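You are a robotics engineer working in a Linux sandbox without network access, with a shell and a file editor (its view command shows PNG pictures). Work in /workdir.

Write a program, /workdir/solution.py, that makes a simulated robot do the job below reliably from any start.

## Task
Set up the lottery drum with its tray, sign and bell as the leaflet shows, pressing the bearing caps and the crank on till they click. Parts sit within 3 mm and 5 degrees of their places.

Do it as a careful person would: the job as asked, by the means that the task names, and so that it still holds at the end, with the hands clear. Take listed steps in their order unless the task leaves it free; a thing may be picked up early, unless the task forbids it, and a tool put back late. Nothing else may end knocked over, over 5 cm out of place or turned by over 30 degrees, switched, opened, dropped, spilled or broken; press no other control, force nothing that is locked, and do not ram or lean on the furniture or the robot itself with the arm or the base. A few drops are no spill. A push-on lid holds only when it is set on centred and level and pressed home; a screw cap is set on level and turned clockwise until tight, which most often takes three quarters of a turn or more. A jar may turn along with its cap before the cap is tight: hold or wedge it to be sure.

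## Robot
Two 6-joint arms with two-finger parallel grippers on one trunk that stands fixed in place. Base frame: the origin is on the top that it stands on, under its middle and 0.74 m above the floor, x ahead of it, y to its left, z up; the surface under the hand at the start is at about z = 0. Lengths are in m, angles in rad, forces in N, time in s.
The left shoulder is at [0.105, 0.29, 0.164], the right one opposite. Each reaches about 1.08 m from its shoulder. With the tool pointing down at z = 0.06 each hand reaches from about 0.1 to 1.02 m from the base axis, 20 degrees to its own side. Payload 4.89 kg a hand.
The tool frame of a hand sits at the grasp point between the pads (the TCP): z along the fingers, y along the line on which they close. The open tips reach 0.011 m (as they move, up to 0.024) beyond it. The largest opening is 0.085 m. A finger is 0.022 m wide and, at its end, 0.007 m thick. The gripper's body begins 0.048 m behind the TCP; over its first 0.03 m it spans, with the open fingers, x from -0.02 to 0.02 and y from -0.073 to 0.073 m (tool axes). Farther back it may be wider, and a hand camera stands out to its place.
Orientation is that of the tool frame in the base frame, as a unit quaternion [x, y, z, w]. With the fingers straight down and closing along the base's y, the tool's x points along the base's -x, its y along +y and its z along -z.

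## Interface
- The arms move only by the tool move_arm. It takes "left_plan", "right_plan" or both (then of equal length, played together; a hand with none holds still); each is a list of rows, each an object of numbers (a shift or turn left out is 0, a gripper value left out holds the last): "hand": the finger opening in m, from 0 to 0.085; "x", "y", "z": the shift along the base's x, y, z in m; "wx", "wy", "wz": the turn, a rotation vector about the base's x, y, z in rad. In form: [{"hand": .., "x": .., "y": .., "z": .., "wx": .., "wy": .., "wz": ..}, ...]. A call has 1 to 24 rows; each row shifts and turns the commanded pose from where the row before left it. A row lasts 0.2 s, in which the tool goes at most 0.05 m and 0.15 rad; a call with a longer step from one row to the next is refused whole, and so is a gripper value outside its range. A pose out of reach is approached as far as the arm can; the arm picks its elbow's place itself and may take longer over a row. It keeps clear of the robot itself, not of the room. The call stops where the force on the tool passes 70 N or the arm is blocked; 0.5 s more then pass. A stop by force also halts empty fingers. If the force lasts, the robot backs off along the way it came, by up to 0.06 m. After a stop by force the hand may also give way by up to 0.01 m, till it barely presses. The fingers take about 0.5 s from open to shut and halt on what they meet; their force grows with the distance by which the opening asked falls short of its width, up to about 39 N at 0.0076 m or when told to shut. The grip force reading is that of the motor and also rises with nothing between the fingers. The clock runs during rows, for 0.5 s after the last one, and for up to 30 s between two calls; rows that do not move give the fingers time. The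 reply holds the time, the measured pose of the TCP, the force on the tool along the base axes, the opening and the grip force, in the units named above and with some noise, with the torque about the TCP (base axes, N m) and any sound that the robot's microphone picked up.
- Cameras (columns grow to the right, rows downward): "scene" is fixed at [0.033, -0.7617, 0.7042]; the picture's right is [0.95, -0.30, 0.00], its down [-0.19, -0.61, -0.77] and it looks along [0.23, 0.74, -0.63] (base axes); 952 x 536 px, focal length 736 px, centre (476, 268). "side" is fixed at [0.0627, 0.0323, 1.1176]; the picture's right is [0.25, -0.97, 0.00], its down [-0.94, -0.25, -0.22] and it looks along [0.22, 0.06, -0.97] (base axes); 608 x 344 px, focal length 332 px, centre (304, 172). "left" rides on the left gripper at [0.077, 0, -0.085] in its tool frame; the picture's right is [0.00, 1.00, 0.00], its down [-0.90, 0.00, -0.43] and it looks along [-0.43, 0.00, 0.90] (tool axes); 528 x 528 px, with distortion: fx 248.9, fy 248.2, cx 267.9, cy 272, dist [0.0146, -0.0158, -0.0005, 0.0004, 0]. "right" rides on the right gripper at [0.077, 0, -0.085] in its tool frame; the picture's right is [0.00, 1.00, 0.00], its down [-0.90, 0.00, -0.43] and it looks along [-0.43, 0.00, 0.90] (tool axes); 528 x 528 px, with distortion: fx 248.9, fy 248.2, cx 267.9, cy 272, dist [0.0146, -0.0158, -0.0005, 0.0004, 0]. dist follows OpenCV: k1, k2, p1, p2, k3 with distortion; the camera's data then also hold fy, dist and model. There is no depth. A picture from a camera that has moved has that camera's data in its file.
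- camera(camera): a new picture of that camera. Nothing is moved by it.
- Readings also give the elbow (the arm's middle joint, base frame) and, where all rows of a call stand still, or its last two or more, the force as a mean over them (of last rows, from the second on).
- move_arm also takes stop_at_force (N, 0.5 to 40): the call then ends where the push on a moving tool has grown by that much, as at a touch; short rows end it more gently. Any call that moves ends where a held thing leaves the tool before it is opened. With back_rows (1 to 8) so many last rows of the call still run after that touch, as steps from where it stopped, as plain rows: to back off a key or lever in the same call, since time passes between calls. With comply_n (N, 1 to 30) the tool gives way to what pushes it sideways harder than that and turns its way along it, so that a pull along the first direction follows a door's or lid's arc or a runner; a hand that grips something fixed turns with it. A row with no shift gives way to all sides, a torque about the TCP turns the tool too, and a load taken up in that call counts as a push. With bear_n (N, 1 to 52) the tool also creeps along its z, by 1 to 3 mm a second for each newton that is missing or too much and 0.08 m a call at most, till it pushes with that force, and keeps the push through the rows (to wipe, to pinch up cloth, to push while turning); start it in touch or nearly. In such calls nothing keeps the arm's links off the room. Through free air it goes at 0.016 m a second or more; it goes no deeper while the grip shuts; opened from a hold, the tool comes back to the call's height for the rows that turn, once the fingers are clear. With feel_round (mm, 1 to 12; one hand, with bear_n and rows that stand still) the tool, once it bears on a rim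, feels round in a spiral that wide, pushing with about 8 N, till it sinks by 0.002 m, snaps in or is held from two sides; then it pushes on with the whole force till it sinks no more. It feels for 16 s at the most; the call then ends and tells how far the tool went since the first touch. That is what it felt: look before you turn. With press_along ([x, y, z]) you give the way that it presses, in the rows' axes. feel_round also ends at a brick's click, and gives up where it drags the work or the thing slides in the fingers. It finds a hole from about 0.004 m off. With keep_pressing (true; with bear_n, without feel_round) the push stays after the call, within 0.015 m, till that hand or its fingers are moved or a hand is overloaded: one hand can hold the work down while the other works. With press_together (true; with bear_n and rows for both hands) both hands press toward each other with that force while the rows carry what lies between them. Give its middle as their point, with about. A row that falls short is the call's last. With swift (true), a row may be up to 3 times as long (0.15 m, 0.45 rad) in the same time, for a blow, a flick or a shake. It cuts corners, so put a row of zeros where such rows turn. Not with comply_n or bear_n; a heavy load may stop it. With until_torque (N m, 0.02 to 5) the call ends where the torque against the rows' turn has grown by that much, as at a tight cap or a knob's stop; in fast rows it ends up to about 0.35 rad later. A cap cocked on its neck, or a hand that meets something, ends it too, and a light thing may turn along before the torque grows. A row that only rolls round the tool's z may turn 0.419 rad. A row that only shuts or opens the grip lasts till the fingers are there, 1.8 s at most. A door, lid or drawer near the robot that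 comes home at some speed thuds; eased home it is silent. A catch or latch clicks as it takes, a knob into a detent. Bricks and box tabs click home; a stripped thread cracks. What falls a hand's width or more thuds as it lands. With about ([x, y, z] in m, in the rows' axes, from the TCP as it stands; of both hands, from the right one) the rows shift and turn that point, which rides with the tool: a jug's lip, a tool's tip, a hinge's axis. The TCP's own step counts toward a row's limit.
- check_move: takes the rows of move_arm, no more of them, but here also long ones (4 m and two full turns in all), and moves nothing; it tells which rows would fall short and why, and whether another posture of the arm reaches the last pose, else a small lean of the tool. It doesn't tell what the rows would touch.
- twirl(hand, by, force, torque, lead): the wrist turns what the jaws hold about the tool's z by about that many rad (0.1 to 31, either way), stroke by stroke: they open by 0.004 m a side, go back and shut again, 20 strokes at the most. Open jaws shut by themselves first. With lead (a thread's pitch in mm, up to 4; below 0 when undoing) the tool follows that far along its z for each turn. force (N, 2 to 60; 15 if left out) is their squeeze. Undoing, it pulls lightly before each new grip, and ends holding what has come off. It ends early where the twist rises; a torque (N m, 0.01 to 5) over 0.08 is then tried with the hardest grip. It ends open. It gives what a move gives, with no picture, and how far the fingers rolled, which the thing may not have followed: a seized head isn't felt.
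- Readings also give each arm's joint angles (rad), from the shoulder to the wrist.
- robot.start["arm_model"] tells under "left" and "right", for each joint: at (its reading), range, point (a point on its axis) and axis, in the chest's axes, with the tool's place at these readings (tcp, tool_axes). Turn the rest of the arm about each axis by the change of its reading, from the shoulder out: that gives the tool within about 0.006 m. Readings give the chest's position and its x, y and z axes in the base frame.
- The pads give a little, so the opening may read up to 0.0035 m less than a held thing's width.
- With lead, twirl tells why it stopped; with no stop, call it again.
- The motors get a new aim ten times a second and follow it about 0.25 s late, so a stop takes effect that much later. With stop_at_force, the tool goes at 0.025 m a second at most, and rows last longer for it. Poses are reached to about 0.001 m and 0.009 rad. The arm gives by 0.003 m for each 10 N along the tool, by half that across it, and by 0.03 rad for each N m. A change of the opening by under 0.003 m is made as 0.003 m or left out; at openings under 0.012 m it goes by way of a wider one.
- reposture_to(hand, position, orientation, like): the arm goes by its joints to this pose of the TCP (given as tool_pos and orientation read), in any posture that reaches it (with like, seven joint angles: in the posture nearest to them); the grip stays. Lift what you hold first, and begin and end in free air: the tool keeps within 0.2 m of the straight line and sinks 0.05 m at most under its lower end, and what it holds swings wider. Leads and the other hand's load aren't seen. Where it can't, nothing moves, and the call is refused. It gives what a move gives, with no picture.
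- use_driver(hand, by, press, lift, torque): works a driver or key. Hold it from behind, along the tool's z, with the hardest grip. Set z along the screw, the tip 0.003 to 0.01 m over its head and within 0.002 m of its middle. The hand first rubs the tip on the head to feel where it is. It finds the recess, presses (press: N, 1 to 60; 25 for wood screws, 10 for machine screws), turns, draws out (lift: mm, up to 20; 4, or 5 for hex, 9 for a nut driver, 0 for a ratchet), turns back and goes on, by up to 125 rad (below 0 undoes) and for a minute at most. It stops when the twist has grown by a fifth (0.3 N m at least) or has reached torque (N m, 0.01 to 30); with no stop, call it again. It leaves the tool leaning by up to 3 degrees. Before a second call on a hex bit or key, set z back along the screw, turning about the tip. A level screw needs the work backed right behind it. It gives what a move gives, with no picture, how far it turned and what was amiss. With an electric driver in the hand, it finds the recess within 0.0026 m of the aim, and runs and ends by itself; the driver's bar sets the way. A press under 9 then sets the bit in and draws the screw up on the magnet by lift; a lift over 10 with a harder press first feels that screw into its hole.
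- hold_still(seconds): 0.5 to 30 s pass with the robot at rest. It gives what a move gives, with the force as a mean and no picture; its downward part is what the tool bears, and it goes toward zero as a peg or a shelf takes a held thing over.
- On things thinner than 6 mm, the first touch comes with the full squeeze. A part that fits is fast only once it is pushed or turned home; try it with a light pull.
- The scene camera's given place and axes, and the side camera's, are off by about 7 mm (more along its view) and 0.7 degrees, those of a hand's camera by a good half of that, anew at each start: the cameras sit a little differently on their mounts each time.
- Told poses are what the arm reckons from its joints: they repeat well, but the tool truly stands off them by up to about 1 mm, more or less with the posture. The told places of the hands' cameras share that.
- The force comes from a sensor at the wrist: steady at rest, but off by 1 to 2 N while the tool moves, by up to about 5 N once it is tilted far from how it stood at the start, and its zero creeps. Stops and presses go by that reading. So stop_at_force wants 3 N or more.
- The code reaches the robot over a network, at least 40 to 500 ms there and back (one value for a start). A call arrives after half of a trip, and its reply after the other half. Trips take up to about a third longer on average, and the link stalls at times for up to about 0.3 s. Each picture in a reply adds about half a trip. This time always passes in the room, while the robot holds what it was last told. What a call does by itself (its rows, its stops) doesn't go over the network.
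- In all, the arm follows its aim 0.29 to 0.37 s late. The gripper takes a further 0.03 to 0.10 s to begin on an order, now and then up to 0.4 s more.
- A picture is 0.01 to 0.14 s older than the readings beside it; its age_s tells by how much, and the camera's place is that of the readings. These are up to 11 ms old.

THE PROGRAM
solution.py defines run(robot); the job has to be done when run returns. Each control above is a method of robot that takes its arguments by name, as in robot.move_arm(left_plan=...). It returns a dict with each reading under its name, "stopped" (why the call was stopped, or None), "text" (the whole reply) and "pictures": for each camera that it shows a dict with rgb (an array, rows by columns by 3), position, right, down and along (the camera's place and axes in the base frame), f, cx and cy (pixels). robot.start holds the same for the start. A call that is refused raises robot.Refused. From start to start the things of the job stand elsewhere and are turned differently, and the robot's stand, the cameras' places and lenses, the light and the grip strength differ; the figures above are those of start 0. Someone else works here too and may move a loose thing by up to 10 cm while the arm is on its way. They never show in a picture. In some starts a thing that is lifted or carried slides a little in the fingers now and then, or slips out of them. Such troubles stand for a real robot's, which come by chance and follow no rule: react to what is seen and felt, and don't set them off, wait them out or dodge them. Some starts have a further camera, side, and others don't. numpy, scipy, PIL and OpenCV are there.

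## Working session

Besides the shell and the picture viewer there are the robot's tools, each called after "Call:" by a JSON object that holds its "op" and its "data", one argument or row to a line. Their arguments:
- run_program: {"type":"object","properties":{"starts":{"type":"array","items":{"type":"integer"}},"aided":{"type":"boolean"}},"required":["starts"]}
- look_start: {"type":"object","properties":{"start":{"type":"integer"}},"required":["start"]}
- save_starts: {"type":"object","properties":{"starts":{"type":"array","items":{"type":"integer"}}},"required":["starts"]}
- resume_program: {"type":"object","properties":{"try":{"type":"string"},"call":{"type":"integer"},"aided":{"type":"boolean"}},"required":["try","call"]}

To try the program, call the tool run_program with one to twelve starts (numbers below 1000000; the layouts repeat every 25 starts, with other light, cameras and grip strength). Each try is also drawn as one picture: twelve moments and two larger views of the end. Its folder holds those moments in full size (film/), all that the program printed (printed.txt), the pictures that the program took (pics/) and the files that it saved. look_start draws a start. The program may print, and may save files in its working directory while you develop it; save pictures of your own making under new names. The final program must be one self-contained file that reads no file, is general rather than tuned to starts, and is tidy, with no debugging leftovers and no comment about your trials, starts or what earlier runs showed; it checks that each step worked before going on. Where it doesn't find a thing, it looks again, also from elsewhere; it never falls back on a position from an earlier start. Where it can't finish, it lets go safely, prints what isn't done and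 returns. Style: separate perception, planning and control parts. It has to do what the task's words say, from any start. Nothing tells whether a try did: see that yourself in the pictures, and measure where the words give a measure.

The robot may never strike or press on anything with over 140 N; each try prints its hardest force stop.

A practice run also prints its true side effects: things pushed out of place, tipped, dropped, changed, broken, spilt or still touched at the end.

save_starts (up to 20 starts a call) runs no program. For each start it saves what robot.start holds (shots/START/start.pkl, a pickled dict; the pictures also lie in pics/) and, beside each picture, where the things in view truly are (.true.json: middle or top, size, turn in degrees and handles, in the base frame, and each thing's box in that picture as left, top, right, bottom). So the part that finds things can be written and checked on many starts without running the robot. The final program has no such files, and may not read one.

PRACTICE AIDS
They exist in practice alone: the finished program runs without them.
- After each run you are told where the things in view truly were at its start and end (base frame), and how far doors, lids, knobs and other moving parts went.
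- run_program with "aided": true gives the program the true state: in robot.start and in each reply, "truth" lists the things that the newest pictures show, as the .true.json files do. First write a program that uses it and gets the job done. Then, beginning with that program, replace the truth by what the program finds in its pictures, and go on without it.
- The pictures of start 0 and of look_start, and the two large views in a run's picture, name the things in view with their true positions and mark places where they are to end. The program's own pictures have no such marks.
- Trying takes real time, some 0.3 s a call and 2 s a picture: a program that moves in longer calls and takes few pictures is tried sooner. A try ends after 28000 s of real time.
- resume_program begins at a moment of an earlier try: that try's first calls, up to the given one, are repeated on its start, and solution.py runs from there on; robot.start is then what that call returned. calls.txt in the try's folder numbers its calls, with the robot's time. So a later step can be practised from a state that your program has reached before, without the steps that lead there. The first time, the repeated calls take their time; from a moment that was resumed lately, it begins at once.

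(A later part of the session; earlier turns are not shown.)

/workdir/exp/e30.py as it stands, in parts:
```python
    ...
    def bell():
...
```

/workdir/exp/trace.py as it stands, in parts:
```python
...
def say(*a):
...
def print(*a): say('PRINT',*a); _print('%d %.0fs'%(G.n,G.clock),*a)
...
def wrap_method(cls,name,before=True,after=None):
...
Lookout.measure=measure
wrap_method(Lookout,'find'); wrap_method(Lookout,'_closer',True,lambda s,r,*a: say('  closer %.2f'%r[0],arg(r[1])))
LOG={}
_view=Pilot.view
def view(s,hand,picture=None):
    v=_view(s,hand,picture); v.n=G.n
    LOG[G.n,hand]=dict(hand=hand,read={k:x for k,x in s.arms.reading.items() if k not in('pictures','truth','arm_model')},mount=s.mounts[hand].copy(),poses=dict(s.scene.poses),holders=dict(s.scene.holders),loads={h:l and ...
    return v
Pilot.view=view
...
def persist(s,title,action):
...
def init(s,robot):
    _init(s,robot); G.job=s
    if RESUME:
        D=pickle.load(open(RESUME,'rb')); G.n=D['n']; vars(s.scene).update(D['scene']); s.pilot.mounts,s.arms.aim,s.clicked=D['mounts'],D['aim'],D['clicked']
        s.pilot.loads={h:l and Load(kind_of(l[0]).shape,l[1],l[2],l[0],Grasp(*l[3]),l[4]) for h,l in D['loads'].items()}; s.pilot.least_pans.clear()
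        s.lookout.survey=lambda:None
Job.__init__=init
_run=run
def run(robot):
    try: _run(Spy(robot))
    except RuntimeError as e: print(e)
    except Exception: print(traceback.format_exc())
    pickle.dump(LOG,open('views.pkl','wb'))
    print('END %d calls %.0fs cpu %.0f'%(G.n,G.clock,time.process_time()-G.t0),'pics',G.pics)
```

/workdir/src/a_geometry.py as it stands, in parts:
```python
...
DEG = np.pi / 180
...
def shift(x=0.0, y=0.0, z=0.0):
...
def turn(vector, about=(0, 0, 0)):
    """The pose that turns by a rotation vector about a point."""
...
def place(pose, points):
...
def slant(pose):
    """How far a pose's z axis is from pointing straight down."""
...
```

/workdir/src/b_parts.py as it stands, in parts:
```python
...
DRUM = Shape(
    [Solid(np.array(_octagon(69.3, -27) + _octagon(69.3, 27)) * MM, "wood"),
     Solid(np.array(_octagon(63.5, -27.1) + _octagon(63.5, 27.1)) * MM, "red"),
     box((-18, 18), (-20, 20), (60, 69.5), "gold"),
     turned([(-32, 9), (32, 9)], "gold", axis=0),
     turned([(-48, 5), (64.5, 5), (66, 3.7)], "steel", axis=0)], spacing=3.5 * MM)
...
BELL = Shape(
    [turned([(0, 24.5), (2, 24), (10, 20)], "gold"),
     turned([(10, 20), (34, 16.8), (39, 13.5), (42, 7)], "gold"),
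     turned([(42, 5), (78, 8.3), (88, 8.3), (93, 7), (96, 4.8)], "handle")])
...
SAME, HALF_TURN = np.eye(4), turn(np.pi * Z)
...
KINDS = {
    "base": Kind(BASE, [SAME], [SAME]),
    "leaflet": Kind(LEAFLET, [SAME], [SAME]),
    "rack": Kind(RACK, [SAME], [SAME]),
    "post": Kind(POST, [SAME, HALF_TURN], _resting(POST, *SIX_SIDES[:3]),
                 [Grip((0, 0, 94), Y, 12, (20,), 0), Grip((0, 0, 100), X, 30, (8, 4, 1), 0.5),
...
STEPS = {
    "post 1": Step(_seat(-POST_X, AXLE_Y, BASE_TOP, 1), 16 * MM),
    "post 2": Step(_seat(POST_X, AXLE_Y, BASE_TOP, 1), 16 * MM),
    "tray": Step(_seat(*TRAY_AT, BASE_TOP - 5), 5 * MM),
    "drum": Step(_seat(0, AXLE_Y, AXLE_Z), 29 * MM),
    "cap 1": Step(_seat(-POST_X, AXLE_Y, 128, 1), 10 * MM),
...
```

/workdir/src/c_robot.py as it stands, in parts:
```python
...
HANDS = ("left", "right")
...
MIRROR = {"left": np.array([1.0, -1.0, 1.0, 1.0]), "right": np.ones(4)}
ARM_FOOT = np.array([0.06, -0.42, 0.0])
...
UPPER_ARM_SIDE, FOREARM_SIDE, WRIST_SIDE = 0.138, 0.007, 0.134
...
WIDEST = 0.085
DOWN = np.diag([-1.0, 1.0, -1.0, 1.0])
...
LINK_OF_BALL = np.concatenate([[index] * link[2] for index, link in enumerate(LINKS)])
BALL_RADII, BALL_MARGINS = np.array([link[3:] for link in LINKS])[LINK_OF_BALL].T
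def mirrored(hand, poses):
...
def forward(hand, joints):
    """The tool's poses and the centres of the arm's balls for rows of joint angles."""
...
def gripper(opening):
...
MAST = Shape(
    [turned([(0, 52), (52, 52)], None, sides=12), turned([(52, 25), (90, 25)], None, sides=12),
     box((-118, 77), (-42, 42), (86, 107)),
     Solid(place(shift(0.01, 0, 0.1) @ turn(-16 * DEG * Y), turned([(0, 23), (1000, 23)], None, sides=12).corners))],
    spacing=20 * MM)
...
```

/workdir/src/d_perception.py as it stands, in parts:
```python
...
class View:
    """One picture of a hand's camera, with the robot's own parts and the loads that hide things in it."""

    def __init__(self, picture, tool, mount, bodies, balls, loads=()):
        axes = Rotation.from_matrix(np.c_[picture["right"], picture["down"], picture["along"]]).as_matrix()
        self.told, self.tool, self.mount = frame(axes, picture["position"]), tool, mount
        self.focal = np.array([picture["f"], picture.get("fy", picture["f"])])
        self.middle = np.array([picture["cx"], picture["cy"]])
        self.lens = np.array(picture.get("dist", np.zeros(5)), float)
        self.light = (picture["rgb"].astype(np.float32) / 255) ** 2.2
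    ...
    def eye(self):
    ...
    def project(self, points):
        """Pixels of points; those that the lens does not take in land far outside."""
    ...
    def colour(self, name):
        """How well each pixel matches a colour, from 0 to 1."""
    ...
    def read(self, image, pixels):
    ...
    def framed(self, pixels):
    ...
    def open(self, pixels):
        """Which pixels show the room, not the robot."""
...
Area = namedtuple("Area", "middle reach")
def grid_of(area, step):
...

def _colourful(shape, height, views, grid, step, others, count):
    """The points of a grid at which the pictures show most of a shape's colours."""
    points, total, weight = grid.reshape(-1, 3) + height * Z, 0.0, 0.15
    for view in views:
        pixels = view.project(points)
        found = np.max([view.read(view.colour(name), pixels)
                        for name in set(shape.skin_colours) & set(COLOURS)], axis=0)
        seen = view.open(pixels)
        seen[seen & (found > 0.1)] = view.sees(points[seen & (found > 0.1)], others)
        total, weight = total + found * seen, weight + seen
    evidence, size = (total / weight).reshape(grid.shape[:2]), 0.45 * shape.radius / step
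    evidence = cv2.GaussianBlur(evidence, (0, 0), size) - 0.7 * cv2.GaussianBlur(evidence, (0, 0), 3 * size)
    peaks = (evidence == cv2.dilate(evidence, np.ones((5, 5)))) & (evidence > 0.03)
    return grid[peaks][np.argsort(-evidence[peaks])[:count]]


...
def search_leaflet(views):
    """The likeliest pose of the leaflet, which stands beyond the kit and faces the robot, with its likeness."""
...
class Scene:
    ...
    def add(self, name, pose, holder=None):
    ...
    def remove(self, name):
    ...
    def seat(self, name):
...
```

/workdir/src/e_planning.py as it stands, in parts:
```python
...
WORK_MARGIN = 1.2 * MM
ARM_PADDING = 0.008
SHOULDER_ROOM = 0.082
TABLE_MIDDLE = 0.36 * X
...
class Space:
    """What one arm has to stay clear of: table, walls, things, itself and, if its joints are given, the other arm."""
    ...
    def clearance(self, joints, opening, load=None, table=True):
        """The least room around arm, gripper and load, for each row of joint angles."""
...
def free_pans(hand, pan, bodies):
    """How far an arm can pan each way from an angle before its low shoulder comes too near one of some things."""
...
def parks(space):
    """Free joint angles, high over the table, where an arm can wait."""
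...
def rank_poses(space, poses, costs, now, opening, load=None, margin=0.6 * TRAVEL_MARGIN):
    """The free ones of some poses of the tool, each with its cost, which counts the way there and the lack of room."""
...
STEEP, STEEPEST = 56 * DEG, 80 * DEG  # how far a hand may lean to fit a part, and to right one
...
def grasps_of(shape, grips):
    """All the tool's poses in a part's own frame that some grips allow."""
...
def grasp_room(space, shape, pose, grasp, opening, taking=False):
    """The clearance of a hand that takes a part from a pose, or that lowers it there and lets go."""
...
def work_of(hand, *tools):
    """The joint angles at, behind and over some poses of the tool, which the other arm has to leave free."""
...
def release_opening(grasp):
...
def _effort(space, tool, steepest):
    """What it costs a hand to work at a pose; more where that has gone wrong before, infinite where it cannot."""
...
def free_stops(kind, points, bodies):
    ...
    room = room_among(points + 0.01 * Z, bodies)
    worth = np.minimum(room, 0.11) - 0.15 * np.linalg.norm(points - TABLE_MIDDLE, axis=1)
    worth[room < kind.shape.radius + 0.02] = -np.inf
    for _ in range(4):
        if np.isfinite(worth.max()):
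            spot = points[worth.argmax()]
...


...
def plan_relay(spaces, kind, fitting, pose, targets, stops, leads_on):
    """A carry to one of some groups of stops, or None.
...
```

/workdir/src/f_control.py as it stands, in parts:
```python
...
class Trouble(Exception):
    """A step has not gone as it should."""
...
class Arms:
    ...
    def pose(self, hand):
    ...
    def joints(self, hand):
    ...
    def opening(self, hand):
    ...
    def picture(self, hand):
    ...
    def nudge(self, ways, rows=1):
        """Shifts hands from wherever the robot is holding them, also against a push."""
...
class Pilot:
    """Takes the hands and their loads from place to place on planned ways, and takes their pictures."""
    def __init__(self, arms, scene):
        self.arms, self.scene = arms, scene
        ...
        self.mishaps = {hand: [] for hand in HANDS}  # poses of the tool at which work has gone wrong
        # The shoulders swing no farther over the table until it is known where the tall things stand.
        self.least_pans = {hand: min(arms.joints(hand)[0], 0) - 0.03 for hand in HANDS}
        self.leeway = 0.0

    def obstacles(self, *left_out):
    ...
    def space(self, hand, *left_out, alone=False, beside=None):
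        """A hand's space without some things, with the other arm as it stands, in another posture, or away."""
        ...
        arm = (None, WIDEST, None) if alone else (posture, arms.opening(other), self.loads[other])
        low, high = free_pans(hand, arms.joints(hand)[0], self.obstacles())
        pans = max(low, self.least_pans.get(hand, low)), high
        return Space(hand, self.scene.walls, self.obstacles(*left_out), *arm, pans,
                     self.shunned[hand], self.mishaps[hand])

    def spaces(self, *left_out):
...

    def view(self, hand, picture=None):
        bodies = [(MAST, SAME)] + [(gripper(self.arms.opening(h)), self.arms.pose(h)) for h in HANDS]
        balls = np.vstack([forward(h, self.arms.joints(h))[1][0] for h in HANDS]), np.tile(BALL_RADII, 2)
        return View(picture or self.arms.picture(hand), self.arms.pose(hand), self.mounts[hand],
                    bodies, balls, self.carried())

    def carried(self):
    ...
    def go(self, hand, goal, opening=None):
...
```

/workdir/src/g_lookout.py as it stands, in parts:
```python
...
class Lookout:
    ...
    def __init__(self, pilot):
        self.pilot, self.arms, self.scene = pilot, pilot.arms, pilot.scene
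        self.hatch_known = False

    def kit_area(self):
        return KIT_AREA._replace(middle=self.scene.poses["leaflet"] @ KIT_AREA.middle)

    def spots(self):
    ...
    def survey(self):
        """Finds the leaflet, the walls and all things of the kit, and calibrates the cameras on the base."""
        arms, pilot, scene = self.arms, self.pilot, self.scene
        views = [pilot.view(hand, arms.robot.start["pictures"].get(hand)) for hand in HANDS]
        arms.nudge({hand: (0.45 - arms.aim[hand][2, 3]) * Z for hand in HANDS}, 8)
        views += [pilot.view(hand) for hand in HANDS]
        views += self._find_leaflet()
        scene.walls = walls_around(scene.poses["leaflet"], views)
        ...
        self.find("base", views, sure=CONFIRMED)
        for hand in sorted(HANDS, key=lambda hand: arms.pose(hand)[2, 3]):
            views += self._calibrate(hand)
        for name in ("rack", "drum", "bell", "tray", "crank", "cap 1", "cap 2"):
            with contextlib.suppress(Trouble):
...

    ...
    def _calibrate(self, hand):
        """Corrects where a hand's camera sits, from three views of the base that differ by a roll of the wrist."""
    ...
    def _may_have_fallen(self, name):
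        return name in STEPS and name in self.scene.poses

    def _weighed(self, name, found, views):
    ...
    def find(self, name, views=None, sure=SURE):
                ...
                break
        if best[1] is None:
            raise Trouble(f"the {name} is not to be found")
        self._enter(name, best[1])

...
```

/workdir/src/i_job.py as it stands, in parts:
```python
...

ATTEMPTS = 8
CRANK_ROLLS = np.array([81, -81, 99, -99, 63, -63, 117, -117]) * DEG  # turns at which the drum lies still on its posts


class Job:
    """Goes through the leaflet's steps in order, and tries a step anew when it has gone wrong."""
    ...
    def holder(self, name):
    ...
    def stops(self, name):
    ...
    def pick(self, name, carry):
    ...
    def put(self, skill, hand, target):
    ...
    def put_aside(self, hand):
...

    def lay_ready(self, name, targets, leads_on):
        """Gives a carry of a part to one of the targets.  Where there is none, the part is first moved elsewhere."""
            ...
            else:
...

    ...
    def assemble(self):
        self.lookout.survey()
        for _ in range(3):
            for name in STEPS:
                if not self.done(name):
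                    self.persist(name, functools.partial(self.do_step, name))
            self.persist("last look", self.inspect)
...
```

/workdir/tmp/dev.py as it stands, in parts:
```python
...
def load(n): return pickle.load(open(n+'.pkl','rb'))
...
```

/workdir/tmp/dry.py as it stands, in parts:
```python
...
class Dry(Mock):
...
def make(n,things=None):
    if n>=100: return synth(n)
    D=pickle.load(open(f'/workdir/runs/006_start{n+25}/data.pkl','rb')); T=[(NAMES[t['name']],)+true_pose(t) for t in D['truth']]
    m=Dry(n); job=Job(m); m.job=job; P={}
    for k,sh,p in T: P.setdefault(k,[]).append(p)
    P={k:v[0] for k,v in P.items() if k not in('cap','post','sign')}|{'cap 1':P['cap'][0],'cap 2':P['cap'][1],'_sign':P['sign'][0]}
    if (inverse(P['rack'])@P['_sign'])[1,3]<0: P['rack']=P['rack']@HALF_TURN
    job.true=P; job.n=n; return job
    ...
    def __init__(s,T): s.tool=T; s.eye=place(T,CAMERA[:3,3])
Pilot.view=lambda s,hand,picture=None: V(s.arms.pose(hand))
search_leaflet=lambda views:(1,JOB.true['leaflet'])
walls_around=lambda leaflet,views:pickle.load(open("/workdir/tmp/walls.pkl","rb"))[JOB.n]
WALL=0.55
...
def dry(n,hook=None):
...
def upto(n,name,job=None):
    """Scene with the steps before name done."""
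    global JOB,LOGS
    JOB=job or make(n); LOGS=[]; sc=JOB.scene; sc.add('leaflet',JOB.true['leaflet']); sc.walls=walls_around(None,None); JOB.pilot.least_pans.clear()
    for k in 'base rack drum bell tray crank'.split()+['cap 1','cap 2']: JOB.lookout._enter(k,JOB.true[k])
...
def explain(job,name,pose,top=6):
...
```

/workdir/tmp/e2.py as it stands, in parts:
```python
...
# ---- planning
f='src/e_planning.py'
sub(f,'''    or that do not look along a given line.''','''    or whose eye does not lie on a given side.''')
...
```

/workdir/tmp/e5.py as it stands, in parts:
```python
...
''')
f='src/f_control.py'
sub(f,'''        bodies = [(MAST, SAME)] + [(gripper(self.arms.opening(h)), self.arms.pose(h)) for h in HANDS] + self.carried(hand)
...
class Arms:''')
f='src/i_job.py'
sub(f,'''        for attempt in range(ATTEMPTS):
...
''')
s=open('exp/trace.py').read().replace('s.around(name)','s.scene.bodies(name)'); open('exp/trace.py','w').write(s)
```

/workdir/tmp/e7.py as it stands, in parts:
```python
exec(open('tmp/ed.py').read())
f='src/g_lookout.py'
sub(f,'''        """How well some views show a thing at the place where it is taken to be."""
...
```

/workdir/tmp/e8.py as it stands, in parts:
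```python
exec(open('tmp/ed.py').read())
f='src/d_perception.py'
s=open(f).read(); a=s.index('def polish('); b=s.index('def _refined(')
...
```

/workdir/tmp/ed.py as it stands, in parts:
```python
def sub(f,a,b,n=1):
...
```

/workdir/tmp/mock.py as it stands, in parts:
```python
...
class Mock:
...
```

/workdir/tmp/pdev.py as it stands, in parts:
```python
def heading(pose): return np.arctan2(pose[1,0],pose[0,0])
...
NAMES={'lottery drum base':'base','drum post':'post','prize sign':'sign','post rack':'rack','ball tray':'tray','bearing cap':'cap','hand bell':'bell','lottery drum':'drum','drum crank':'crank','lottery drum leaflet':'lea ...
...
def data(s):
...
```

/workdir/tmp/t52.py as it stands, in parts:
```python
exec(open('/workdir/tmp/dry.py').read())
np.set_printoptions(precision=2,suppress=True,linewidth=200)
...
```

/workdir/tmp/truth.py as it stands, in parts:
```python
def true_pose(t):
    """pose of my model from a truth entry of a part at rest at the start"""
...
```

View /workdir/tmp/o.png

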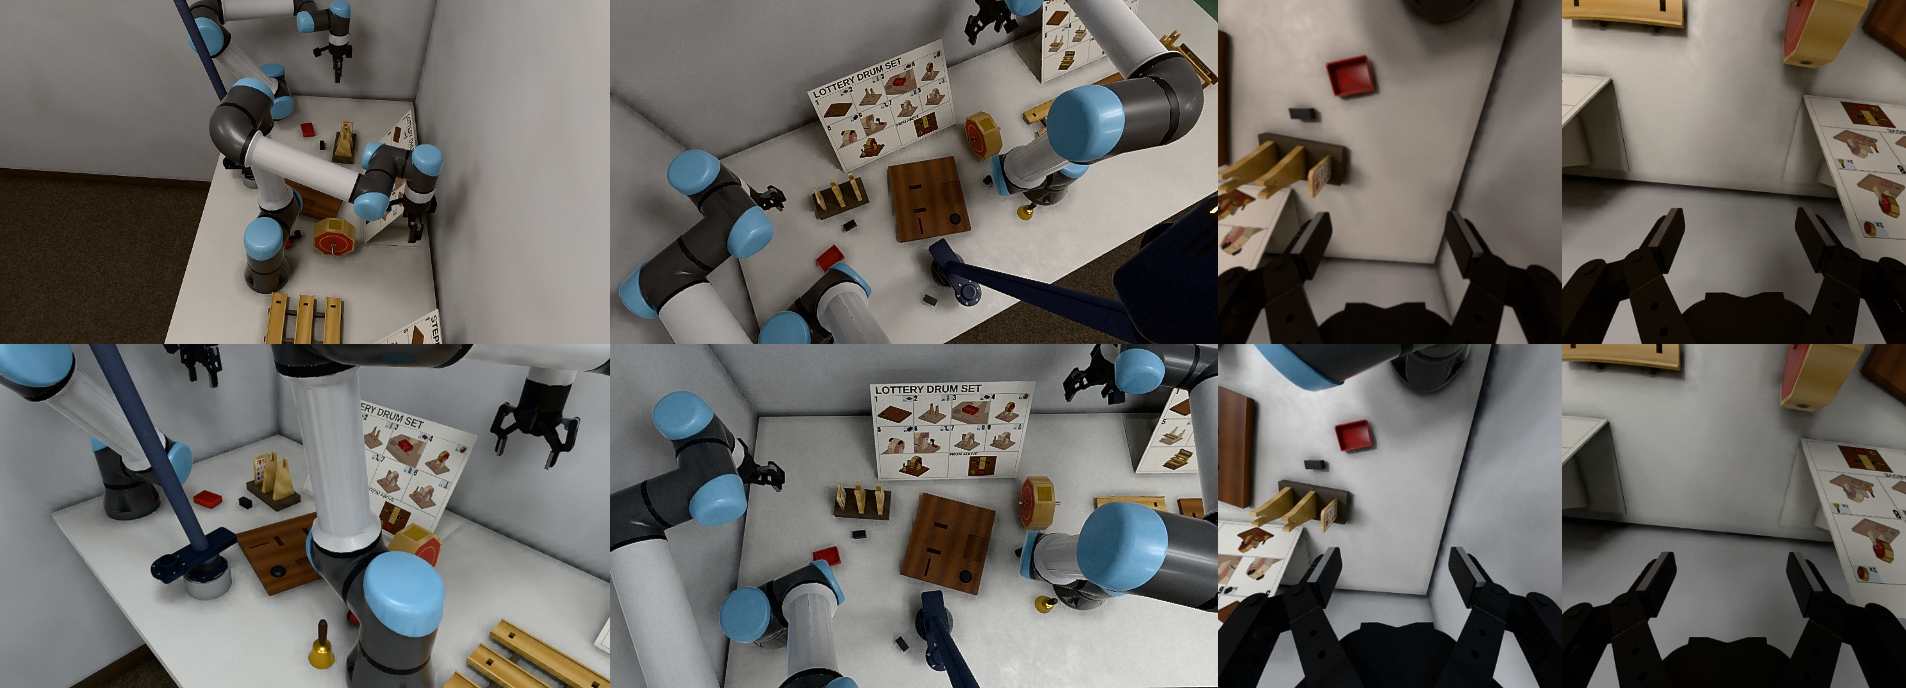

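```bash
cd /workdir && cp -r src src_bak12 && cat > tmp/t121.py <<'E'
exec(open('/workdir/tmp/rdev.py').read()); exec(open('/workdir/tmp/mock.py').read())
np.set_printoptions(precision=2,suppress=True,linewidth=200)
def golden(views, points):
    shown, denied = False, False
    for view in views:
        pixels = view.project(points)
        size = int(0.035 * view.focal[0] / np.linalg.norm(points - view.eye, axis=-1).mean())
        found = view.colour("gold") > 0.5
        shown |= view.framed(pixels) & view.read(cv2.erode(found.astype(np.uint8), np.ones((2, 2))), pixels).astype(bool)
        denied |= view.open(pixels) & ~view.read(cv2.dilate(found.astype(np.uint8), np.ones((size, size))), pixels).astype(bool)
    return shown & ~denied, shown, denied
for s in list(range(24))+[46,71,96]:
    m=Mock(s); job=Job(m); P=job.pilot
    bodies = [(MAST, SAME)] + [(gripper(P.arms.opening(h)), P.arms.pose(h)) for h in HANDS]
    balls = np.vstack([forward(h, P.arms.joints(h))[1][0] for h in HANDS]), np.tile(BALL_RADII, 2)
    V=[View(p,None,np.eye(4),bodies,balls) for c,p in m.start['pictures'].items()]
    out=[]
    b=[t for t in m.start['truth'] if t['name']=='hand bell'][0]['centre']
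    d=np.array(b[:2])-ARM_FOOT[:2]
    g=golden(V,grid_of(Area(shift(b[0],b[1],0.02),(0.04,0.04)),0.005))
    for h in HANDS:
        pans=np.arange(-2,2.01,0.04); a=pans+np.pi/2
        pts=(ARM_FOOT+0.02*Z+np.arange(0.09,0.2,0.005)[None,:,None]*(np.cos(a)[:,None,None]*X+np.sin(a)[:,None,None]*Y))*MIRROR[h][:3]
        G,S,D=golden(V,pts); k=G.any(1)
        out.append('%s start %.2f: %s n%d shown %d'%(h,P.arms.joints(h)[0],pans[k][[0,-1]] if k.any() else '-',G.sum(),S.sum()))
    print(s,'bell r %.3f pan %.2f hits %d/%d'%(np.hypot(*d),np.arctan2(d[1],d[0])-np.pi/2,g[0].sum(),g[1].sum()),*out,sorted({NAMES.get(t['name'],'?') for t in m.start['truth']}^set(NAMES.values())),sum(t['name']=='bearing cap' for t in m.start['truth']),sep=' | ')
E
python tmp/t121.py
```

```text
0 | bell r 0.296 pan -1.34 hits 70/83 | left start -0.33: - n0 shown 0 | right start 0.44: - n0 shown 0 | [] | 2
1 | bell r 0.424 pan -1.46 hits 62/64 | left start -0.33: - n0 shown 2 | right start 0.62: - n0 shown 0 | [] | 2
2 | bell r 0.233 pan -0.23 hits 79/81 | left start -0.53: - n0 shown 0 | right start 0.74: - n0 shown 1 | [] | 2
3 | bell r 0.146 pan -1.13 hits 70/70 | left start -0.58: - n0 shown 1 | right start 0.74: [-1.32 -1.  ] n54 shown 54 | [] | 2
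4 | bell r 0.187 pan -1.22 hits 60/60 | left start -0.27: - n0 shown 0 | right start 0.38: [-1.32 -1.08] n38 shown 38 | [] | 2
5 | bell r 0.474 pan -0.13 hits 59/72 | left start -1.27: - n0 shown 0 | right start 0.75: [-1.36 -0.6 ] n122 shown 122 | ['rack'] | 2
6 | bell r 0.181 pan -1.03 hits 93/95 | left start -0.38: - n0 shown 0 | right start 0.59: [-1.16 -0.92] n48 shown 48 | [] | 2
7 | bell r 0.200 pan -0.49 hits 54/55 | left start -0.47: - n0 shown 0 | right start 0.01: [-0.52 -0.36] n7 shown 7 | ['?'] | 2
8 | bell r 0.308 pan -0.89 hits 94/94 | left start -0.63: - n0 shown 0 | right start 0.65: - n0 shown 0 | [] | 2
9 | bell r 0.119 pan -0.93 hits 76/80 | left start -0.24: - n0 shown 0 | right start 0.01: [-1.16 -0.72] n79 shown 84 | ['?'] | 2
10 | bell r 0.197 pan -0.22 hits 35/36 | left start -0.60: - n0 shown 0 | right start 0.01: [-0.24 -0.12] n2 shown 3 | ['?'] | 2
11 | bell r 0.187 pan -0.94 hits 81/104 | left start -0.47: - n0 shown 0 | right start 0.71: [-1.04 -0.8 ] n39 shown 56 | [] | 2
12 | bell r 0.197 pan -0.94 hits 71/116 | left start -0.62: [-1.36 -0.92] n9 shown 40 | right start 0.69: [-1.08 -0.8 ] n31 shown 48 | [] | 2
13 | bell r 0.271 pan -0.38 hits 62/62 | left start -0.56: [-1.36 -1.24] n4 shown 9 | right start 0.01: - n0 shown 0 | ['?', 'leaflet'] | 2
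14 | bell r 0.244 pan -1.50 hits 59/83 | left start -0.24: - n0 shown 0 | right start 0.01: - n0 shown 0 | ['?'] | 2
15 | bell r 0.236 pan -0.87 hits 47/85 | left start -0.46: - n0 shown 12 | right start 0.61: - n0 shown 0 | [] | 2
16 | bell r 0.195 pan -0.70 hits 59/80 | left start -0.54: - n0 shown 0 | right start 0.48: [-0.8 -0.6] n27 shown 41 | [] | 2
17 | bell r 0.191 pan -0.27 hits 88/89 | left start -0.49: - n0 shown 0 | right start 0.01: [-0.4  -0.16] n46 shown 47 | ['?'] | 2
18 | bell r 0.146 pan -1.09 hits 75/75 | left start -0.33: - n0 shown 0 | right start 0.38: [-1.84 -0.84] n66 shown 66 | [] | 2
19 | bell r 0.302 pan -1.51 hits 70/82 | left start -0.64: - n0 shown 0 | right start 0.46: - n0 shown 0 | [] | 2
20 | bell r 0.352 pan -0.44 hits 66/85 | left start -0.68: - n0 shown 0 | right start 0.69: - n0 shown 0 | [] | 2
21 | bell r 0.121 pan 0.39 hits 0/28 | left start -0.22: - n0 shown 0 | right start -0.36: [-2.   -1.96] n7 shown 51 | ['?'] | 2
22 | bell r 0.210 pan -1.41 hits 64/64 | left start -0.41: - n0 shown 0 | right start 0.60: [-1.52 -1.32] n16 shown 16 | [] | 2
23 | bell r 0.271 pan -0.22 hits 79/90 | left start -0.59: - n0 shown 0 | right start 0.70: - n0 shown 0 | [] | 2
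46 | bell r 0.121 pan 0.39 hits 71/91 | left start -0.31: - n0 shown 0 | right start -0.36: [-1.28  0.6 ] n73 shown 100 | ['?'] | 2
71 | bell r 0.121 pan 0.39 hits 31/31 | left start -0.04: - n0 shown 0 | right start -0.36: [0.32 0.52] n27 shown 27 | ['?'] | 2
96 | bell r 0.121 pan 0.39 hits 35/35 | left start -0.11: - n0 shown 0 | right start -0.36: [-1.4   0.52] n69 shown 69 | ['?'] | 2
```

```bash
cd /workdir && cat tmp/ed.py && cat > tmp/e1.py <<'E'
exec(open('tmp/ed.py').read())
sub('src/e_planning.py','SHOULDER_ROOM = 0.082','SHOULDER_ROOM = 0.09')
sub('src/d_perception.py','''    """One picture of a hand's camera, with the robot's own parts and the loads that hide things in it."""''','''    """One picture of a camera, with the robot's own parts and the loads that hide things in it."""''')
sub('src/d_perception.py','''def _colourful(shape,''','''def golden_spots(views, area):
    """The points of an area at which any of some views shows the bell's colour just over the table."""
    points, shown = grid_of(area, 0.012).reshape(-1, 3), False
    for view in views:
        pixels = view.project(points + 0.02 * Z)
        shown |= view.framed(pixels) & (view.read(cv2.erode(view.colour("gold"), np.ones((2, 2))), pixels) > 0.5)
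    return points[shown]


def _colourful(shape,''')
sub('src/f_control.py','''        # The shoulders swing no farther over the table until it is known where the tall things stand.
        self.least_pans = {hand: min(arms.joints(hand)[0], 0) - 0.03 for hand in HANDS}
        self.leeway = 0.0
''','''        self.early_pans = {}  # how far each arm may pan until it is known where the tall things stand
        self.leeway = 0.0
''')
sub('src/f_control.py','''        low, high = free_pans(hand, arms.joints(hand)[0], self.obstacles())
        pans = max(low, self.least_pans.get(hand, low)), high
''','''        pans = free_pans(hand, arms.joints(hand)[0], self.obstacles())
        pans = np.clip(pans, *self.early_pans.get(hand, pans))
''')
sub('src/f_control.py','''    def view(self, hand, picture=None):
        bodies = [(MAST, SAME)] + [(gripper(self.arms.opening(h)), self.arms.pose(h)) for h in HANDS]
        balls = np.vstack([forward(h, self.arms.joints(h))[1][0] for h in HANDS]), np.tile(BALL_RADII, 2)
        return View(picture or self.arms.picture(hand), self.arms.pose(hand), self.mounts[hand],
                    bodies, balls, self.carried())
''','''    def view(self, camera, picture=None):
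        bodies = [(MAST, SAME)] + [(gripper(self.arms.opening(hand)), self.arms.pose(hand)) for hand in HANDS]
        balls = np.vstack([forward(hand, self.arms.joints(hand))[1][0] for hand in HANDS]), np.tile(BALL_RADII, 2)
        tool, mount = (self.arms.pose(camera), self.mounts[camera]) if camera in HANDS else (None, SAME)
        return View(picture or self.arms.picture(camera), tool, mount, bodies, balls, self.carried())
''')
sub('src/g_lookout.py','''        self.hatch_known = False

''','''        self.hatch_known = False
        self.uncalibrated = list(HANDS)
        self.missed = set()

''')
sub('src/g_lookout.py','''        views = [pilot.view(hand, arms.robot.start["pictures"].get(hand)) for hand in HANDS]
        arms.nudge({hand: (0.45 - arms.aim[hand][2, 3]) * Z for hand in HANDS}, 8)
        views += [pilot.view(hand) for hand in HANDS]
''','''        pictures = arms.robot.start["pictures"]
        overviews = [pilot.view(camera, picture) for camera, picture in pictures.items() if camera not in HANDS]
        views = [pilot.view(hand, pictures.get(hand)) for hand in HANDS]
        arms.nudge({hand: (0.45 - arms.aim[hand][2, 3]) * Z for hand in HANDS}, 8)
        views += [pilot.view(hand) for hand in HANDS]
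        pilot.early_pans = {hand: self._safe_pans(hand, overviews + views) for hand in HANDS}
''')
sub('src/g_lookout.py','''        for hand in sorted(HANDS, key=lambda hand: arms.pose(hand)[2, 3]):
            views += self._calibrate(hand)
''','''        views += self.calibrate()
''')
sub('src/g_lookout.py','''                pilot.least_pans.clear()

    def _find_leaflet(self):
        views = []
        for y, tilt in ((-0.14, 20), (-0.02, 20), (-0.25, 30), (0.08, 30)):
            poses = [shift(x, y + aside, 0.42) @ turn(-tilt * DEG * Y) @ DOWN
                     for x in (0.36, 0.33) for aside in (0, -0.05, -0.1)]
            free = rank_poses(self.pilot.space("right"), poses, 0.1 * np.arange(6), self.arms.joints("right"), WIDEST)
            if free:
                self.pilot.go("right", min(free, key=first)[1])
                views.append(self.pilot.view("right"))
                score, pose = search_leaflet(views)
                if score > 0.45:
                    self.scene.add("leaflet", pose)
                    return views
        raise Trouble("the leaflet is not to be seen")

''','''                pilot.early_pans.clear()

    def _safe_pans(self, hand, views):
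        """The pans that take a shoulder no farther over the table, nor up to anything that may be the bell."""
        pan, around = self.arms.joints(hand)[0], Area(mirrored(hand, shift(*ARM_FOOT)), (0.18, 0.18))
        low, high = free_pans(hand, pan, [(MAST, SAME)] + [(BELL, shift(*spot)) for spot in golden_spots(views, around)])
        return max(low, min(pan, 0) - 0.03), high

    def _find_leaflet(self):
        views = []
        for hand, (y, tilt) in itertools.product(HANDS[::-1], ((-0.14, 20), (-0.02, 20), (-0.25, 30), (0.08, 30))):
            poses = [mirrored(hand, shift(x, y + aside, 0.42) @ turn(-tilt * DEG * Y) @ DOWN)
                     for x in (0.36, 0.33) for aside in (0, -0.05, -0.1)]
            free = rank_poses(self.pilot.space(hand), poses, 0.1 * np.arange(6), self.arms.joints(hand), WIDEST)
            with contextlib.suppress(Trouble):
                if free:
                    self.pilot.go(hand, min(free, key=first)[1])
                    views.append(self.pilot.view(hand))
                    score, pose = search_leaflet(views)
                    if score > 0.45:
                        self.scene.add("leaflet", pose)
                        return views
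        raise Trouble("the leaflet is not to be seen")

    def calibrate(self):
        """Calibrates the hands' cameras that still need it and can get over the base.  Gives the views taken."""
        views = []
        for hand in sorted(self.uncalibrated, key=lambda hand: self.arms.pose(hand)[2, 3]):
            with contextlib.suppress(Trouble):
                views += self._calibrate(hand)
                self.uncalibrated.remove(hand)
        return views

''')
sub('src/g_lookout.py','''        return name in STEPS and name in self.scene.poses
''','''        return name in STEPS and (name in self.scene.poses or name in self.missed)
''')
sub('src/g_lookout.py','''        if best[1] is None:
            raise Trouble(f"the {name} is not to be found")''','''        if best[1] is None:
            self.missed.add(name)
            raise Trouble(f"the {name} is not to be found")''')
sub('src/e_planning.py','''    worth[room < kind.shape.radius + 0.02] = -np.inf
''','''    worth[room < kind.shape.radius + 0.02] = -np.inf
    worth[np.linalg.norm(np.abs(points) - np.abs(ARM_FOOT), axis=1) < UPPER_ARM_SIDE + 0.07] -= 0.1
''')
sub('src/i_job.py','''    def lay_ready(self, name, targets, leads_on):''','''    def free_arms(self):
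        """Sets the bell elsewhere if it stands where a shoulder has to swing for the work."""
        scene, kind = self.scene, KINDS["bell"]
        if "bell" in scene.poses:
            pose = scene.poses["bell"]
            lows, highs = zip(*(free_pans(hand, self.arms.joints(hand)[0], [(BELL, pose)]) for hand in HANDS))
            if max(lows) < WORK_PANS[0] and min(highs) > WORK_PANS[1]:
                return
            if relay := plan_relay(self.pilot.spaces("bell"), kind, grasps_of(BELL, kind.grips), pose,
                                   scene.seat("bell") @ kind.twins, self.stops("bell"), anyhow):
                self.pick("bell", relay)
                self.put(self.fitter.set_down, relay.hand, relay.target)
        elif self.holder("bell"):
            self.put_aside(self.holder("bell"))

    def lay_ready(self, name, targets, leads_on):''')
sub('src/i_job.py','''ATTEMPTS = 8
''','''ATTEMPTS = 8
WORK_PANS = (0.0, 1.2)  # each arm needs at least these pans to work all round the base
''')
sub('src/i_job.py','''        self.lookout.survey()
''','''        self.lookout.survey()
        with contextlib.suppress(Trouble):
            self.persist("bell", self.free_arms)
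        self.lookout.calibrate()
''')
sub('exp/trace.py','s.pilot.least_pans.clear()','s.lookout.uncalibrated.clear()')
sub('exp/trace.py',"""    v=_view(s,hand,picture); v.n=G.n
""","""    v=_view(s,hand,picture); v.n=G.n
    if hand not in HANDS: return v
""")
sub('exp/trace.py',"wrap_method(Lookout,'find'); ","wrap_method(Lookout,'_safe_pans',False,lambda s,r,h,v: say('  safe pans',h,np.round(r,2))); wrap_method(Lookout,'find'); ")
sub('tmp/dry.py','; JOB.pilot.least_pans.clear()','')
sub('tmp/dry.py',"""    D=pickle.load(open(f'/workdir/runs/006_start{n+25}/data.pkl','rb')); T=[(NAMES[t['name']],)+true_pose(t) for t in D['truth']]
    m=Dry(n); job=Job(m); m.job=job; P={}
""","""    m=Dry(n); job=Job(m); m.job=job; P={}
    D=pickle.load(open(f'/workdir/runs/006_start{n+25}/data.pkl','rb')) if n<12 else m.start; T=[(NAMES[t['name']],)+true_pose(t) for t in D['truth'] if t['name'] in NAMES]
    if n==13: P['leaflet']=[pickle.load(open(sorted(glob.glob('/workdir/runs/030_start13/0*.pkl'))[0],'rb'))['scene']['poses']['leaflet']]
""")
sub('tmp/dry.py',"""Pilot.view=lambda s,hand,picture=None: V(s.arms.pose(hand))""","""_pv=Pilot.view; _gs=golden_spots
Pilot.view=lambda s,hand,picture=None: V(s.arms.pose(hand)) if picture is None else _pv(s,hand,picture)
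golden_spots=lambda views,area:_gs([v for v in views if isinstance(v,View)],area)""")
sub('tmp/dry.py',"""walls_around=lambda leaflet,views:pickle.load(open("/workdir/tmp/walls.pkl","rb"))[JOB.n]""","""_wa=walls_around
walls_around=lambda leaflet,views:pickle.load(open("/workdir/tmp/walls.pkl","rb"))[JOB.n] if JOB.n<12 else _wa(JOB.true['leaflet'],[_pv(JOB.pilot,'left',JOB.arms.robot.start['pictures']['left'])])""")
E
python tmp/e1.py && tmp/par.sh tmp/t52.py 21 46 17 10
```

```text
def sub(f,a,b,n=1):
    f='/workdir/'+f; s=open(f).read(); assert s.count(a)==n,(f,a,s.count(a)); open(f,'w').write(s.replace(a,b))
== 21
cap 1: no hand has room at its place.
cap 1: no hand has room at its place.
STOPPED gave up on the cap 1
21 FAILED sim 252 cpu 95 post 1:l/12/0-0°/0.6 post 2:l/12/0-0°/0.2 tray:l/50/45-45°/3.6 tray:l/50/30-30°/3.6 drum:l/54/0-0°/0.8
== 46
cap 1: no hand has room at its place.
cap 1: no hand has room at its place.
STOPPED gave up on the cap 1
46 FAILED sim 263 cpu 94 post 1:l/12/0-0°/0.6 post 2:l/12/0-0°/0.2 tray:l/50/45-45°/3.6 tray:l/50/30-30°/3.6 drum:l/54/0-0°/0.8
== 17
17 OK sim 524 cpu 34 post 1:l/12/0-0°/0.5 post 2:l/12/0-0°/0.1 tray:r/50/0-0°/1.2 drum:r/54/0-0°/0.1 cap 1:r/37/15-15°/1.8 cap 2:r/37/15-15°/1.7 roll -81 crank:r/22/15-17°/1.4 roll 0 sign:l/6/0-0°/0.2 bell:l/16/0-0°/0.6 roll 0
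== 10
10 OK sim 602 cpu 35 post 1:l/12/0-0°/0.5 post 2:l/12/0-0°/0.1 tray:r/50/0-0°/1.2 drum:r/54/0-0°/0.1 cap 1:r/37/15-15°/1.7 cap 2:r/37/15-15°/1.8 roll -81 np crank:l/22/0-9°/0.9 roll -0 sign:r/6/0-0°/0.5 bell:l/16/0-0°/0.4 roll -0
```

```bash
cd /workdir && cat > tmp/t122.py <<'E'
exec(open('/workdir/tmp/dry.py').read())
np.set_printoptions(precision=2,suppress=True,linewidth=200)
job=upto(21,'post 1'); sc=job.scene
for k,p in sc.poses.items(): print(k,p[:3,3].round(3),round(heading(p)/DEG))
print(sc.walls)
print({h:job.arms.joints(h) for h in HANDS})
explain(job,'bell',sc.poses['bell'],12)
sp=job.pilot.spaces('bell')
for h in HANDS: print(h,parks(sp[h]))
E
python tmp/t122.py
```

```text
leaflet [ 0.51 -0.11  0.  ] -5
base [ 0.22 -0.07  0.  ] -22
post 1 [0.35 0.11 0.02] -11
post 2 [0.36 0.16 0.02] -11
sign [0.37 0.21 0.02] -11
rack [0.36 0.16 0.  ] -11
drum [ 0.28 -0.33  0.07] -97
bell [ 0.01 -0.31  0.  ] 0
tray [0.21 0.28 0.  ] -81
crank [ 0.16 -0.26  0.01] -75
cap 1 [-0.04  0.09  0.  ] 32
cap 2 [0.27 0.18 0.  ] 89
[array([-1.  ,  0.09, -0.  ,  0.61]), array([-0.12, -0.99, -0.  ,  0.54])]
{'left': array([-0.22, -0.61,  2.23,  1.61,  1.57, -0.22]), 'right': array([-0.36, -0.19,  1.94,  1.74,  1.57, -0.36])}
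  left 683 reachable, 57 free; pans [-3.14  3.14]
     room 14 w16 slant 45 z [-0.4 -0.6 -0.7] x [-0.4 -0.6  0.7] {'otherarm': 16} {'otherarm': 14} other -66
     room 14 w16 slant 45 z [-0.4 -0.6 -0.7] x [ 0.4  0.6 -0.7] {'otherarm': 16} {'otherarm': 14} other -66
     room 14 w13 slant 30 z [-0.1 -0.5 -0.9] x [ 0.2  0.8 -0.5] {'self': 28, 'mast13': 25, 'otherarm': 17} {'self': 26, 'mast13': 15, 'otherarm': 14} other -53
     room 14 w16 slant 15 z [ 0.1 -0.2 -1. ] x [-0.5  0.8 -0.3] {'otherarm': 14} {'otherarm': 14} other -32
     room 13 w13 slant 45 z [-0.4 -0.6 -0.7] x [-0.4 -0.6  0.7] {'self': 30, 'mast13': 19, 'otherarm': 16} {'self': 27, 'mast13': 19, 'otherarm': 13} other -66
     room 13 w13 slant 45 z [-0.4 -0.6 -0.7] x [ 0.4  0.6 -0.7] {'self': 30, 'mast13': 19, 'otherarm': 16} {'self': 27, 'mast13': 19, 'otherarm': 13} other -66
     room 12 w16 slant 45 z [-0.4 -0.6 -0.7] x [-0.4 -0.6  0.7] {'otherarm': 13} {'otherarm': 12} other -67
     room 12 w16 slant 45 z [-0.4 -0.6 -0.7] x [ 0.4  0.6 -0.7] {'otherarm': 13} {'otherarm': 12} other -67
     room 11 w13 slant 30 z [-0.1 -0.5 -0.9] x [ 0.2  0.8 -0.5] {'self': 24, 'otherarm': 14} {'self': 21, 'mast13': 15, 'otherarm': 11} other -53
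     room 11 w16 slant 15 z [ 0.1 -0.2 -1. ] x [-0.5  0.8 -0.3] {'otherarm': 11} {'otherarm': 11} other -33
     room 10 w16 slant 15 z [-0.  -0.3 -1. ] x [ 0.   1.  -0.3] {'otherarm': 10} {'otherarm': 10} other -47
     room 10 w16 slant 30 z [-0.3 -0.4 -0.9] x [-0.4 -0.7  0.5] {'otherarm': 11} {'otherarm': 10} other -67
  right 327 reachable, 0 free; pans [-0.76 -0.06]
     room -40 w16 slant 75 z [ 1.   0.  -0.3] x [0.3 0.  1. ] {'self': -7, 'pans': -40} {'self': -7, 'pans': -40} other -18
     room -40 w16 slant 75 z [ 1.   0.  -0.3] x [0.3 0.  1. ] {'self': -3, 'pans': -40} {'self': -3, 'pans': -40} other -16
     room -40 w16 slant 75 z [ 1.   0.  -0.3] x [0.3 0.  1. ] {'self': -2, 'pans': -40} {'self': -1, 'pans': -40} other -15
     room -40 w16 slant 60 z [ 0.9  0.  -0.5] x [-0.5  0.  -0.9] {'self': 8, 'pans': -40} {'self': 4, 'pans': -40} other 4
     room -40 w16 slant 60 z [ 0.9  0.  -0.5] x [-0.5  0.  -0.9] {'self': 13, 'pans': -40} {'self': 10, 'pans': -40} other 9
     room -40 w16 slant 60 z [ 0.9  0.  -0.5] x [-0.5  0.  -0.9] {'self': 15, 'pans': -40} {'self': 12, 'pans': -40} other 11
     room -40 w16 slant 60 z [ 0.9  0.  -0.5] x [0.5 0.  0.9] {'self': -13, 'pans': -40} {'self': -13, 'pans': -40} other -13
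     room -40 w16 slant 60 z [ 0.9  0.  -0.5] x [0.5 0.  0.9] {'self': -10, 'pans': -40} {'self': -10, 'pans': -40} other -10
     room -40 w16 slant 60 z [ 0.9  0.  -0.5] x [0.5 0.  0.9] {'self': -9, 'pans': -40} {'self': -9, 'pans': -40} other -9
     room -40 w16 slant 45 z [ 0.7  0.  -0.7] x [-0.7  0.  -0.7] {'self': -1, 'pans': -40} {'self': -1, 'pans': -40} other -1
     room -40 w16 slant 45 z [ 0.7  0.  -0.7] x [-0.7  0.  -0.7] {'self': 3, 'pans': -40} {'self': 3, 'pans': -40} other 3
     room -40 w16 slant 45 z [ 0.7  0.  -0.7] x [-0.7  0.  -0.7] {'self': 6, 'pans': -40} {'self': 5, 'pans': -40} other 5
left [[ 0.   -0.25  1.4   1.15  1.57  0.  ]
 [ 0.    0.    1.05  1.05  1.57  0.  ]
 [ 0.45  0.    1.05  1.05  1.57  0.  ]
 [ 0.95  0.    1.05  1.05  1.57  0.  ]
 [ 1.35  0.    1.05  1.05  1.57  0.  ]
 [ 0.    0.    0.65  0.65  1.57  0.  ]
 [ 0.45  0.    0.65  0.65  1.57  0.  ]
 [ 0.95  0.    0.65  0.65  1.57  0.  ]
 [ 1.35  0.    0.65  0.65  1.57  0.  ]]
right [[-0.45 -0.25  1.4   1.15  1.57  0.  ]
 [-0.45  0.    0.65  0.65  1.57  0.  ]]
```

```bash
cd /workdir && cat > tmp/t122.py <<'E'
exec(open('/workdir/tmp/dry.py').read())
np.set_printoptions(precision=2,suppress=True,linewidth=200)
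job=upto(21,'post 1'); sc=job.scene; kind=KINDS['bell']; pose=sc.poses['bell']
sp=job.pilot.spaces('bell'); G=[]
for g in grasps_of(kind.shape,[*kind.grips,*kind.spares]):
    T=pose@g.tool
    if np.isfinite(_effort(sp['left'],T,STEEPEST)):
        r=grasp_room(sp['left'],BELL,pose,g,release_opening(g),True)
        if r>WORK_MARGIN: G.append((r,g,T,work_of('left',T)))
print(len(G))
sp['right'].pans=(-3,3)
dp=place(sc.poses['drum'],DRUM.probes)
for pan in (-0.45,-0.6,-0.72,-0.85,-1.0,-1.3,-1.6):
    sh=forward('right',[pan,0,1,1,1,0])[1][0][LINK_OF_BALL==2][-1]
    print('pan',pan,'drum dist %.3f'%np.linalg.norm(dp-sh,axis=1).min())
    for lift,bend in ((-0.25,1.4),(0,1.05),(0,0.65),(0.3,0.4),(0.4,0.8)):
        q=np.array([pan,lift,bend,lift+bend,np.pi/2,0]); S=Space('left',other_joints=q)
        R=sorted([(min(r,S.clearance(w,release_opening(g),None,False).min()),slant(T)/DEG) for r,g,T,w in G],reverse=True)
        print('   ',lift,bend,'own %.0f'%(1e3*sp['right'].clearance(q,WIDEST)[0]),[(round(a*1e3),round(b)) for a,b in R[:5]])
E
python tmp/t122.py
```

```text
57
pan -0.45 drum dist 0.118
    -0.25 1.4 own 40 [(-29, 30), (-32, 30), (-34, 30), (-36, 30), (-36, 30)]
    0 1.05 own -6 [(-5, 30), (-5, 30), (-7, 30), (-10, 30), (-11, 30)]
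    0 0.65 own 40 [(-5, 30), (-5, 30), (-7, 30), (-10, 30), (-11, 30)]
    0.3 0.4 own -42 [(-5, 30), (-5, 30), (-7, 30), (-9, 30), (-10, 30)]
    0.4 0.8 own -184 [(-5, 30), (-5, 30), (-7, 30), (-9, 30), (-10, 30)]
pan -0.6 drum dist 0.103
    -0.25 1.4 own 40 [(-13, 30), (-15, 30), (-21, 30), (-23, 30), (-28, 30)]
    0 1.05 own 4 [(4, 30), (3, 30), (2, 30), (0, 30), (-1, 30)]
    0 0.65 own 40 [(4, 30), (3, 30), (2, 30), (0, 30), (-1, 30)]
    0.3 0.4 own -29 [(4, 30), (3, 30), (2, 30), (0, 30), (-1, 30)]
    0.4 0.8 own -162 [(4, 30), (3, 30), (2, 30), (0, 30), (-1, 30)]
pan -0.72 drum dist 0.093
    -0.25 1.4 own 40 [(-2, 30), (-3, 30), (-9, 30), (-19, 30), (-19, 30)]
    0 1.05 own 17 [(8, 30), (8, 30), (4, 30), (4, 15), (2, 30)]
    0 0.65 own 40 [(8, 30), (8, 30), (4, 30), (4, 15), (2, 30)]
    0.3 0.4 own -13 [(8, 30), (8, 30), (4, 30), (4, 15), (2, 30)]
    0.4 0.8 own -137 [(8, 30), (8, 30), (4, 30), (4, 15), (2, 30)]
pan -0.85 drum dist 0.083
    -0.25 1.4 own 40 [(4, 30), (4, 30), (3, 30), (-14, 30), (-14, 30)]
    0 1.05 own 35 [(9, 30), (8, 30), (8, 15), (7, 15), (6, 15)]
    0 0.65 own 40 [(9, 30), (8, 30), (8, 15), (7, 15), (6, 15)]
    0.3 0.4 own 8 [(9, 30), (8, 30), (8, 15), (7, 15), (6, 15)]
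    0.4 0.8 own -103 [(9, 30), (8, 30), (8, 15), (7, 15), (6, 15)]
pan -1.0 drum dist 0.073
    -0.25 1.4 own 40 [(4, 30), (4, 30), (4, 30), (-11, 30), (-11, 30)]
    0 1.05 own 40 [(14, 15), (11, 15), (9, 30), (9, 15), (8, 15)]
    0 0.65 own 40 [(14, 15), (11, 15), (9, 30), (9, 15), (8, 15)]
    0.3 0.4 own 40 [(14, 15), (11, 15), (9, 30), (9, 15), (8, 15)]
    0.4 0.8 own -51 [(14, 15), (11, 15), (9, 30), (9, 15), (8, 15)]
pan -1.3 drum dist 0.070
    -0.25 1.4 own 40 [(13, 45), (13, 45), (10, 45), (10, 45), (10, 45)]
    0 1.05 own 40 [(14, 30), (14, 15), (13, 45), (13, 45), (13, 45)]
    0 0.65 own 40 [(14, 30), (14, 15), (13, 45), (13, 45), (13, 45)]
    0.3 0.4 own 40 [(14, 30), (14, 15), (13, 45), (13, 45), (13, 45)]
    0.4 0.8 own 39 [(14, 30), (14, 15), (13, 45), (13, 45), (13, 45)]
pan -1.6 drum dist 0.094
    -0.25 1.4 own 40 [(13, 45), (13, 45), (13, 45), (13, 45), (11, 45)]
    0 1.05 own 40 [(14, 30), (14, 15), (13, 45), (13, 45), (13, 45)]
    0 0.65 own 40 [(14, 30), (14, 15), (13, 45), (13, 45), (13, 45)]
    0.3 0.4 own 40 [(14, 30), (14, 15), (13, 45), (13, 45), (13, 45)]
    0.4 0.8 own 39 [(14, 30), (14, 15), (13, 45), (13, 45), (13, 45)]
```

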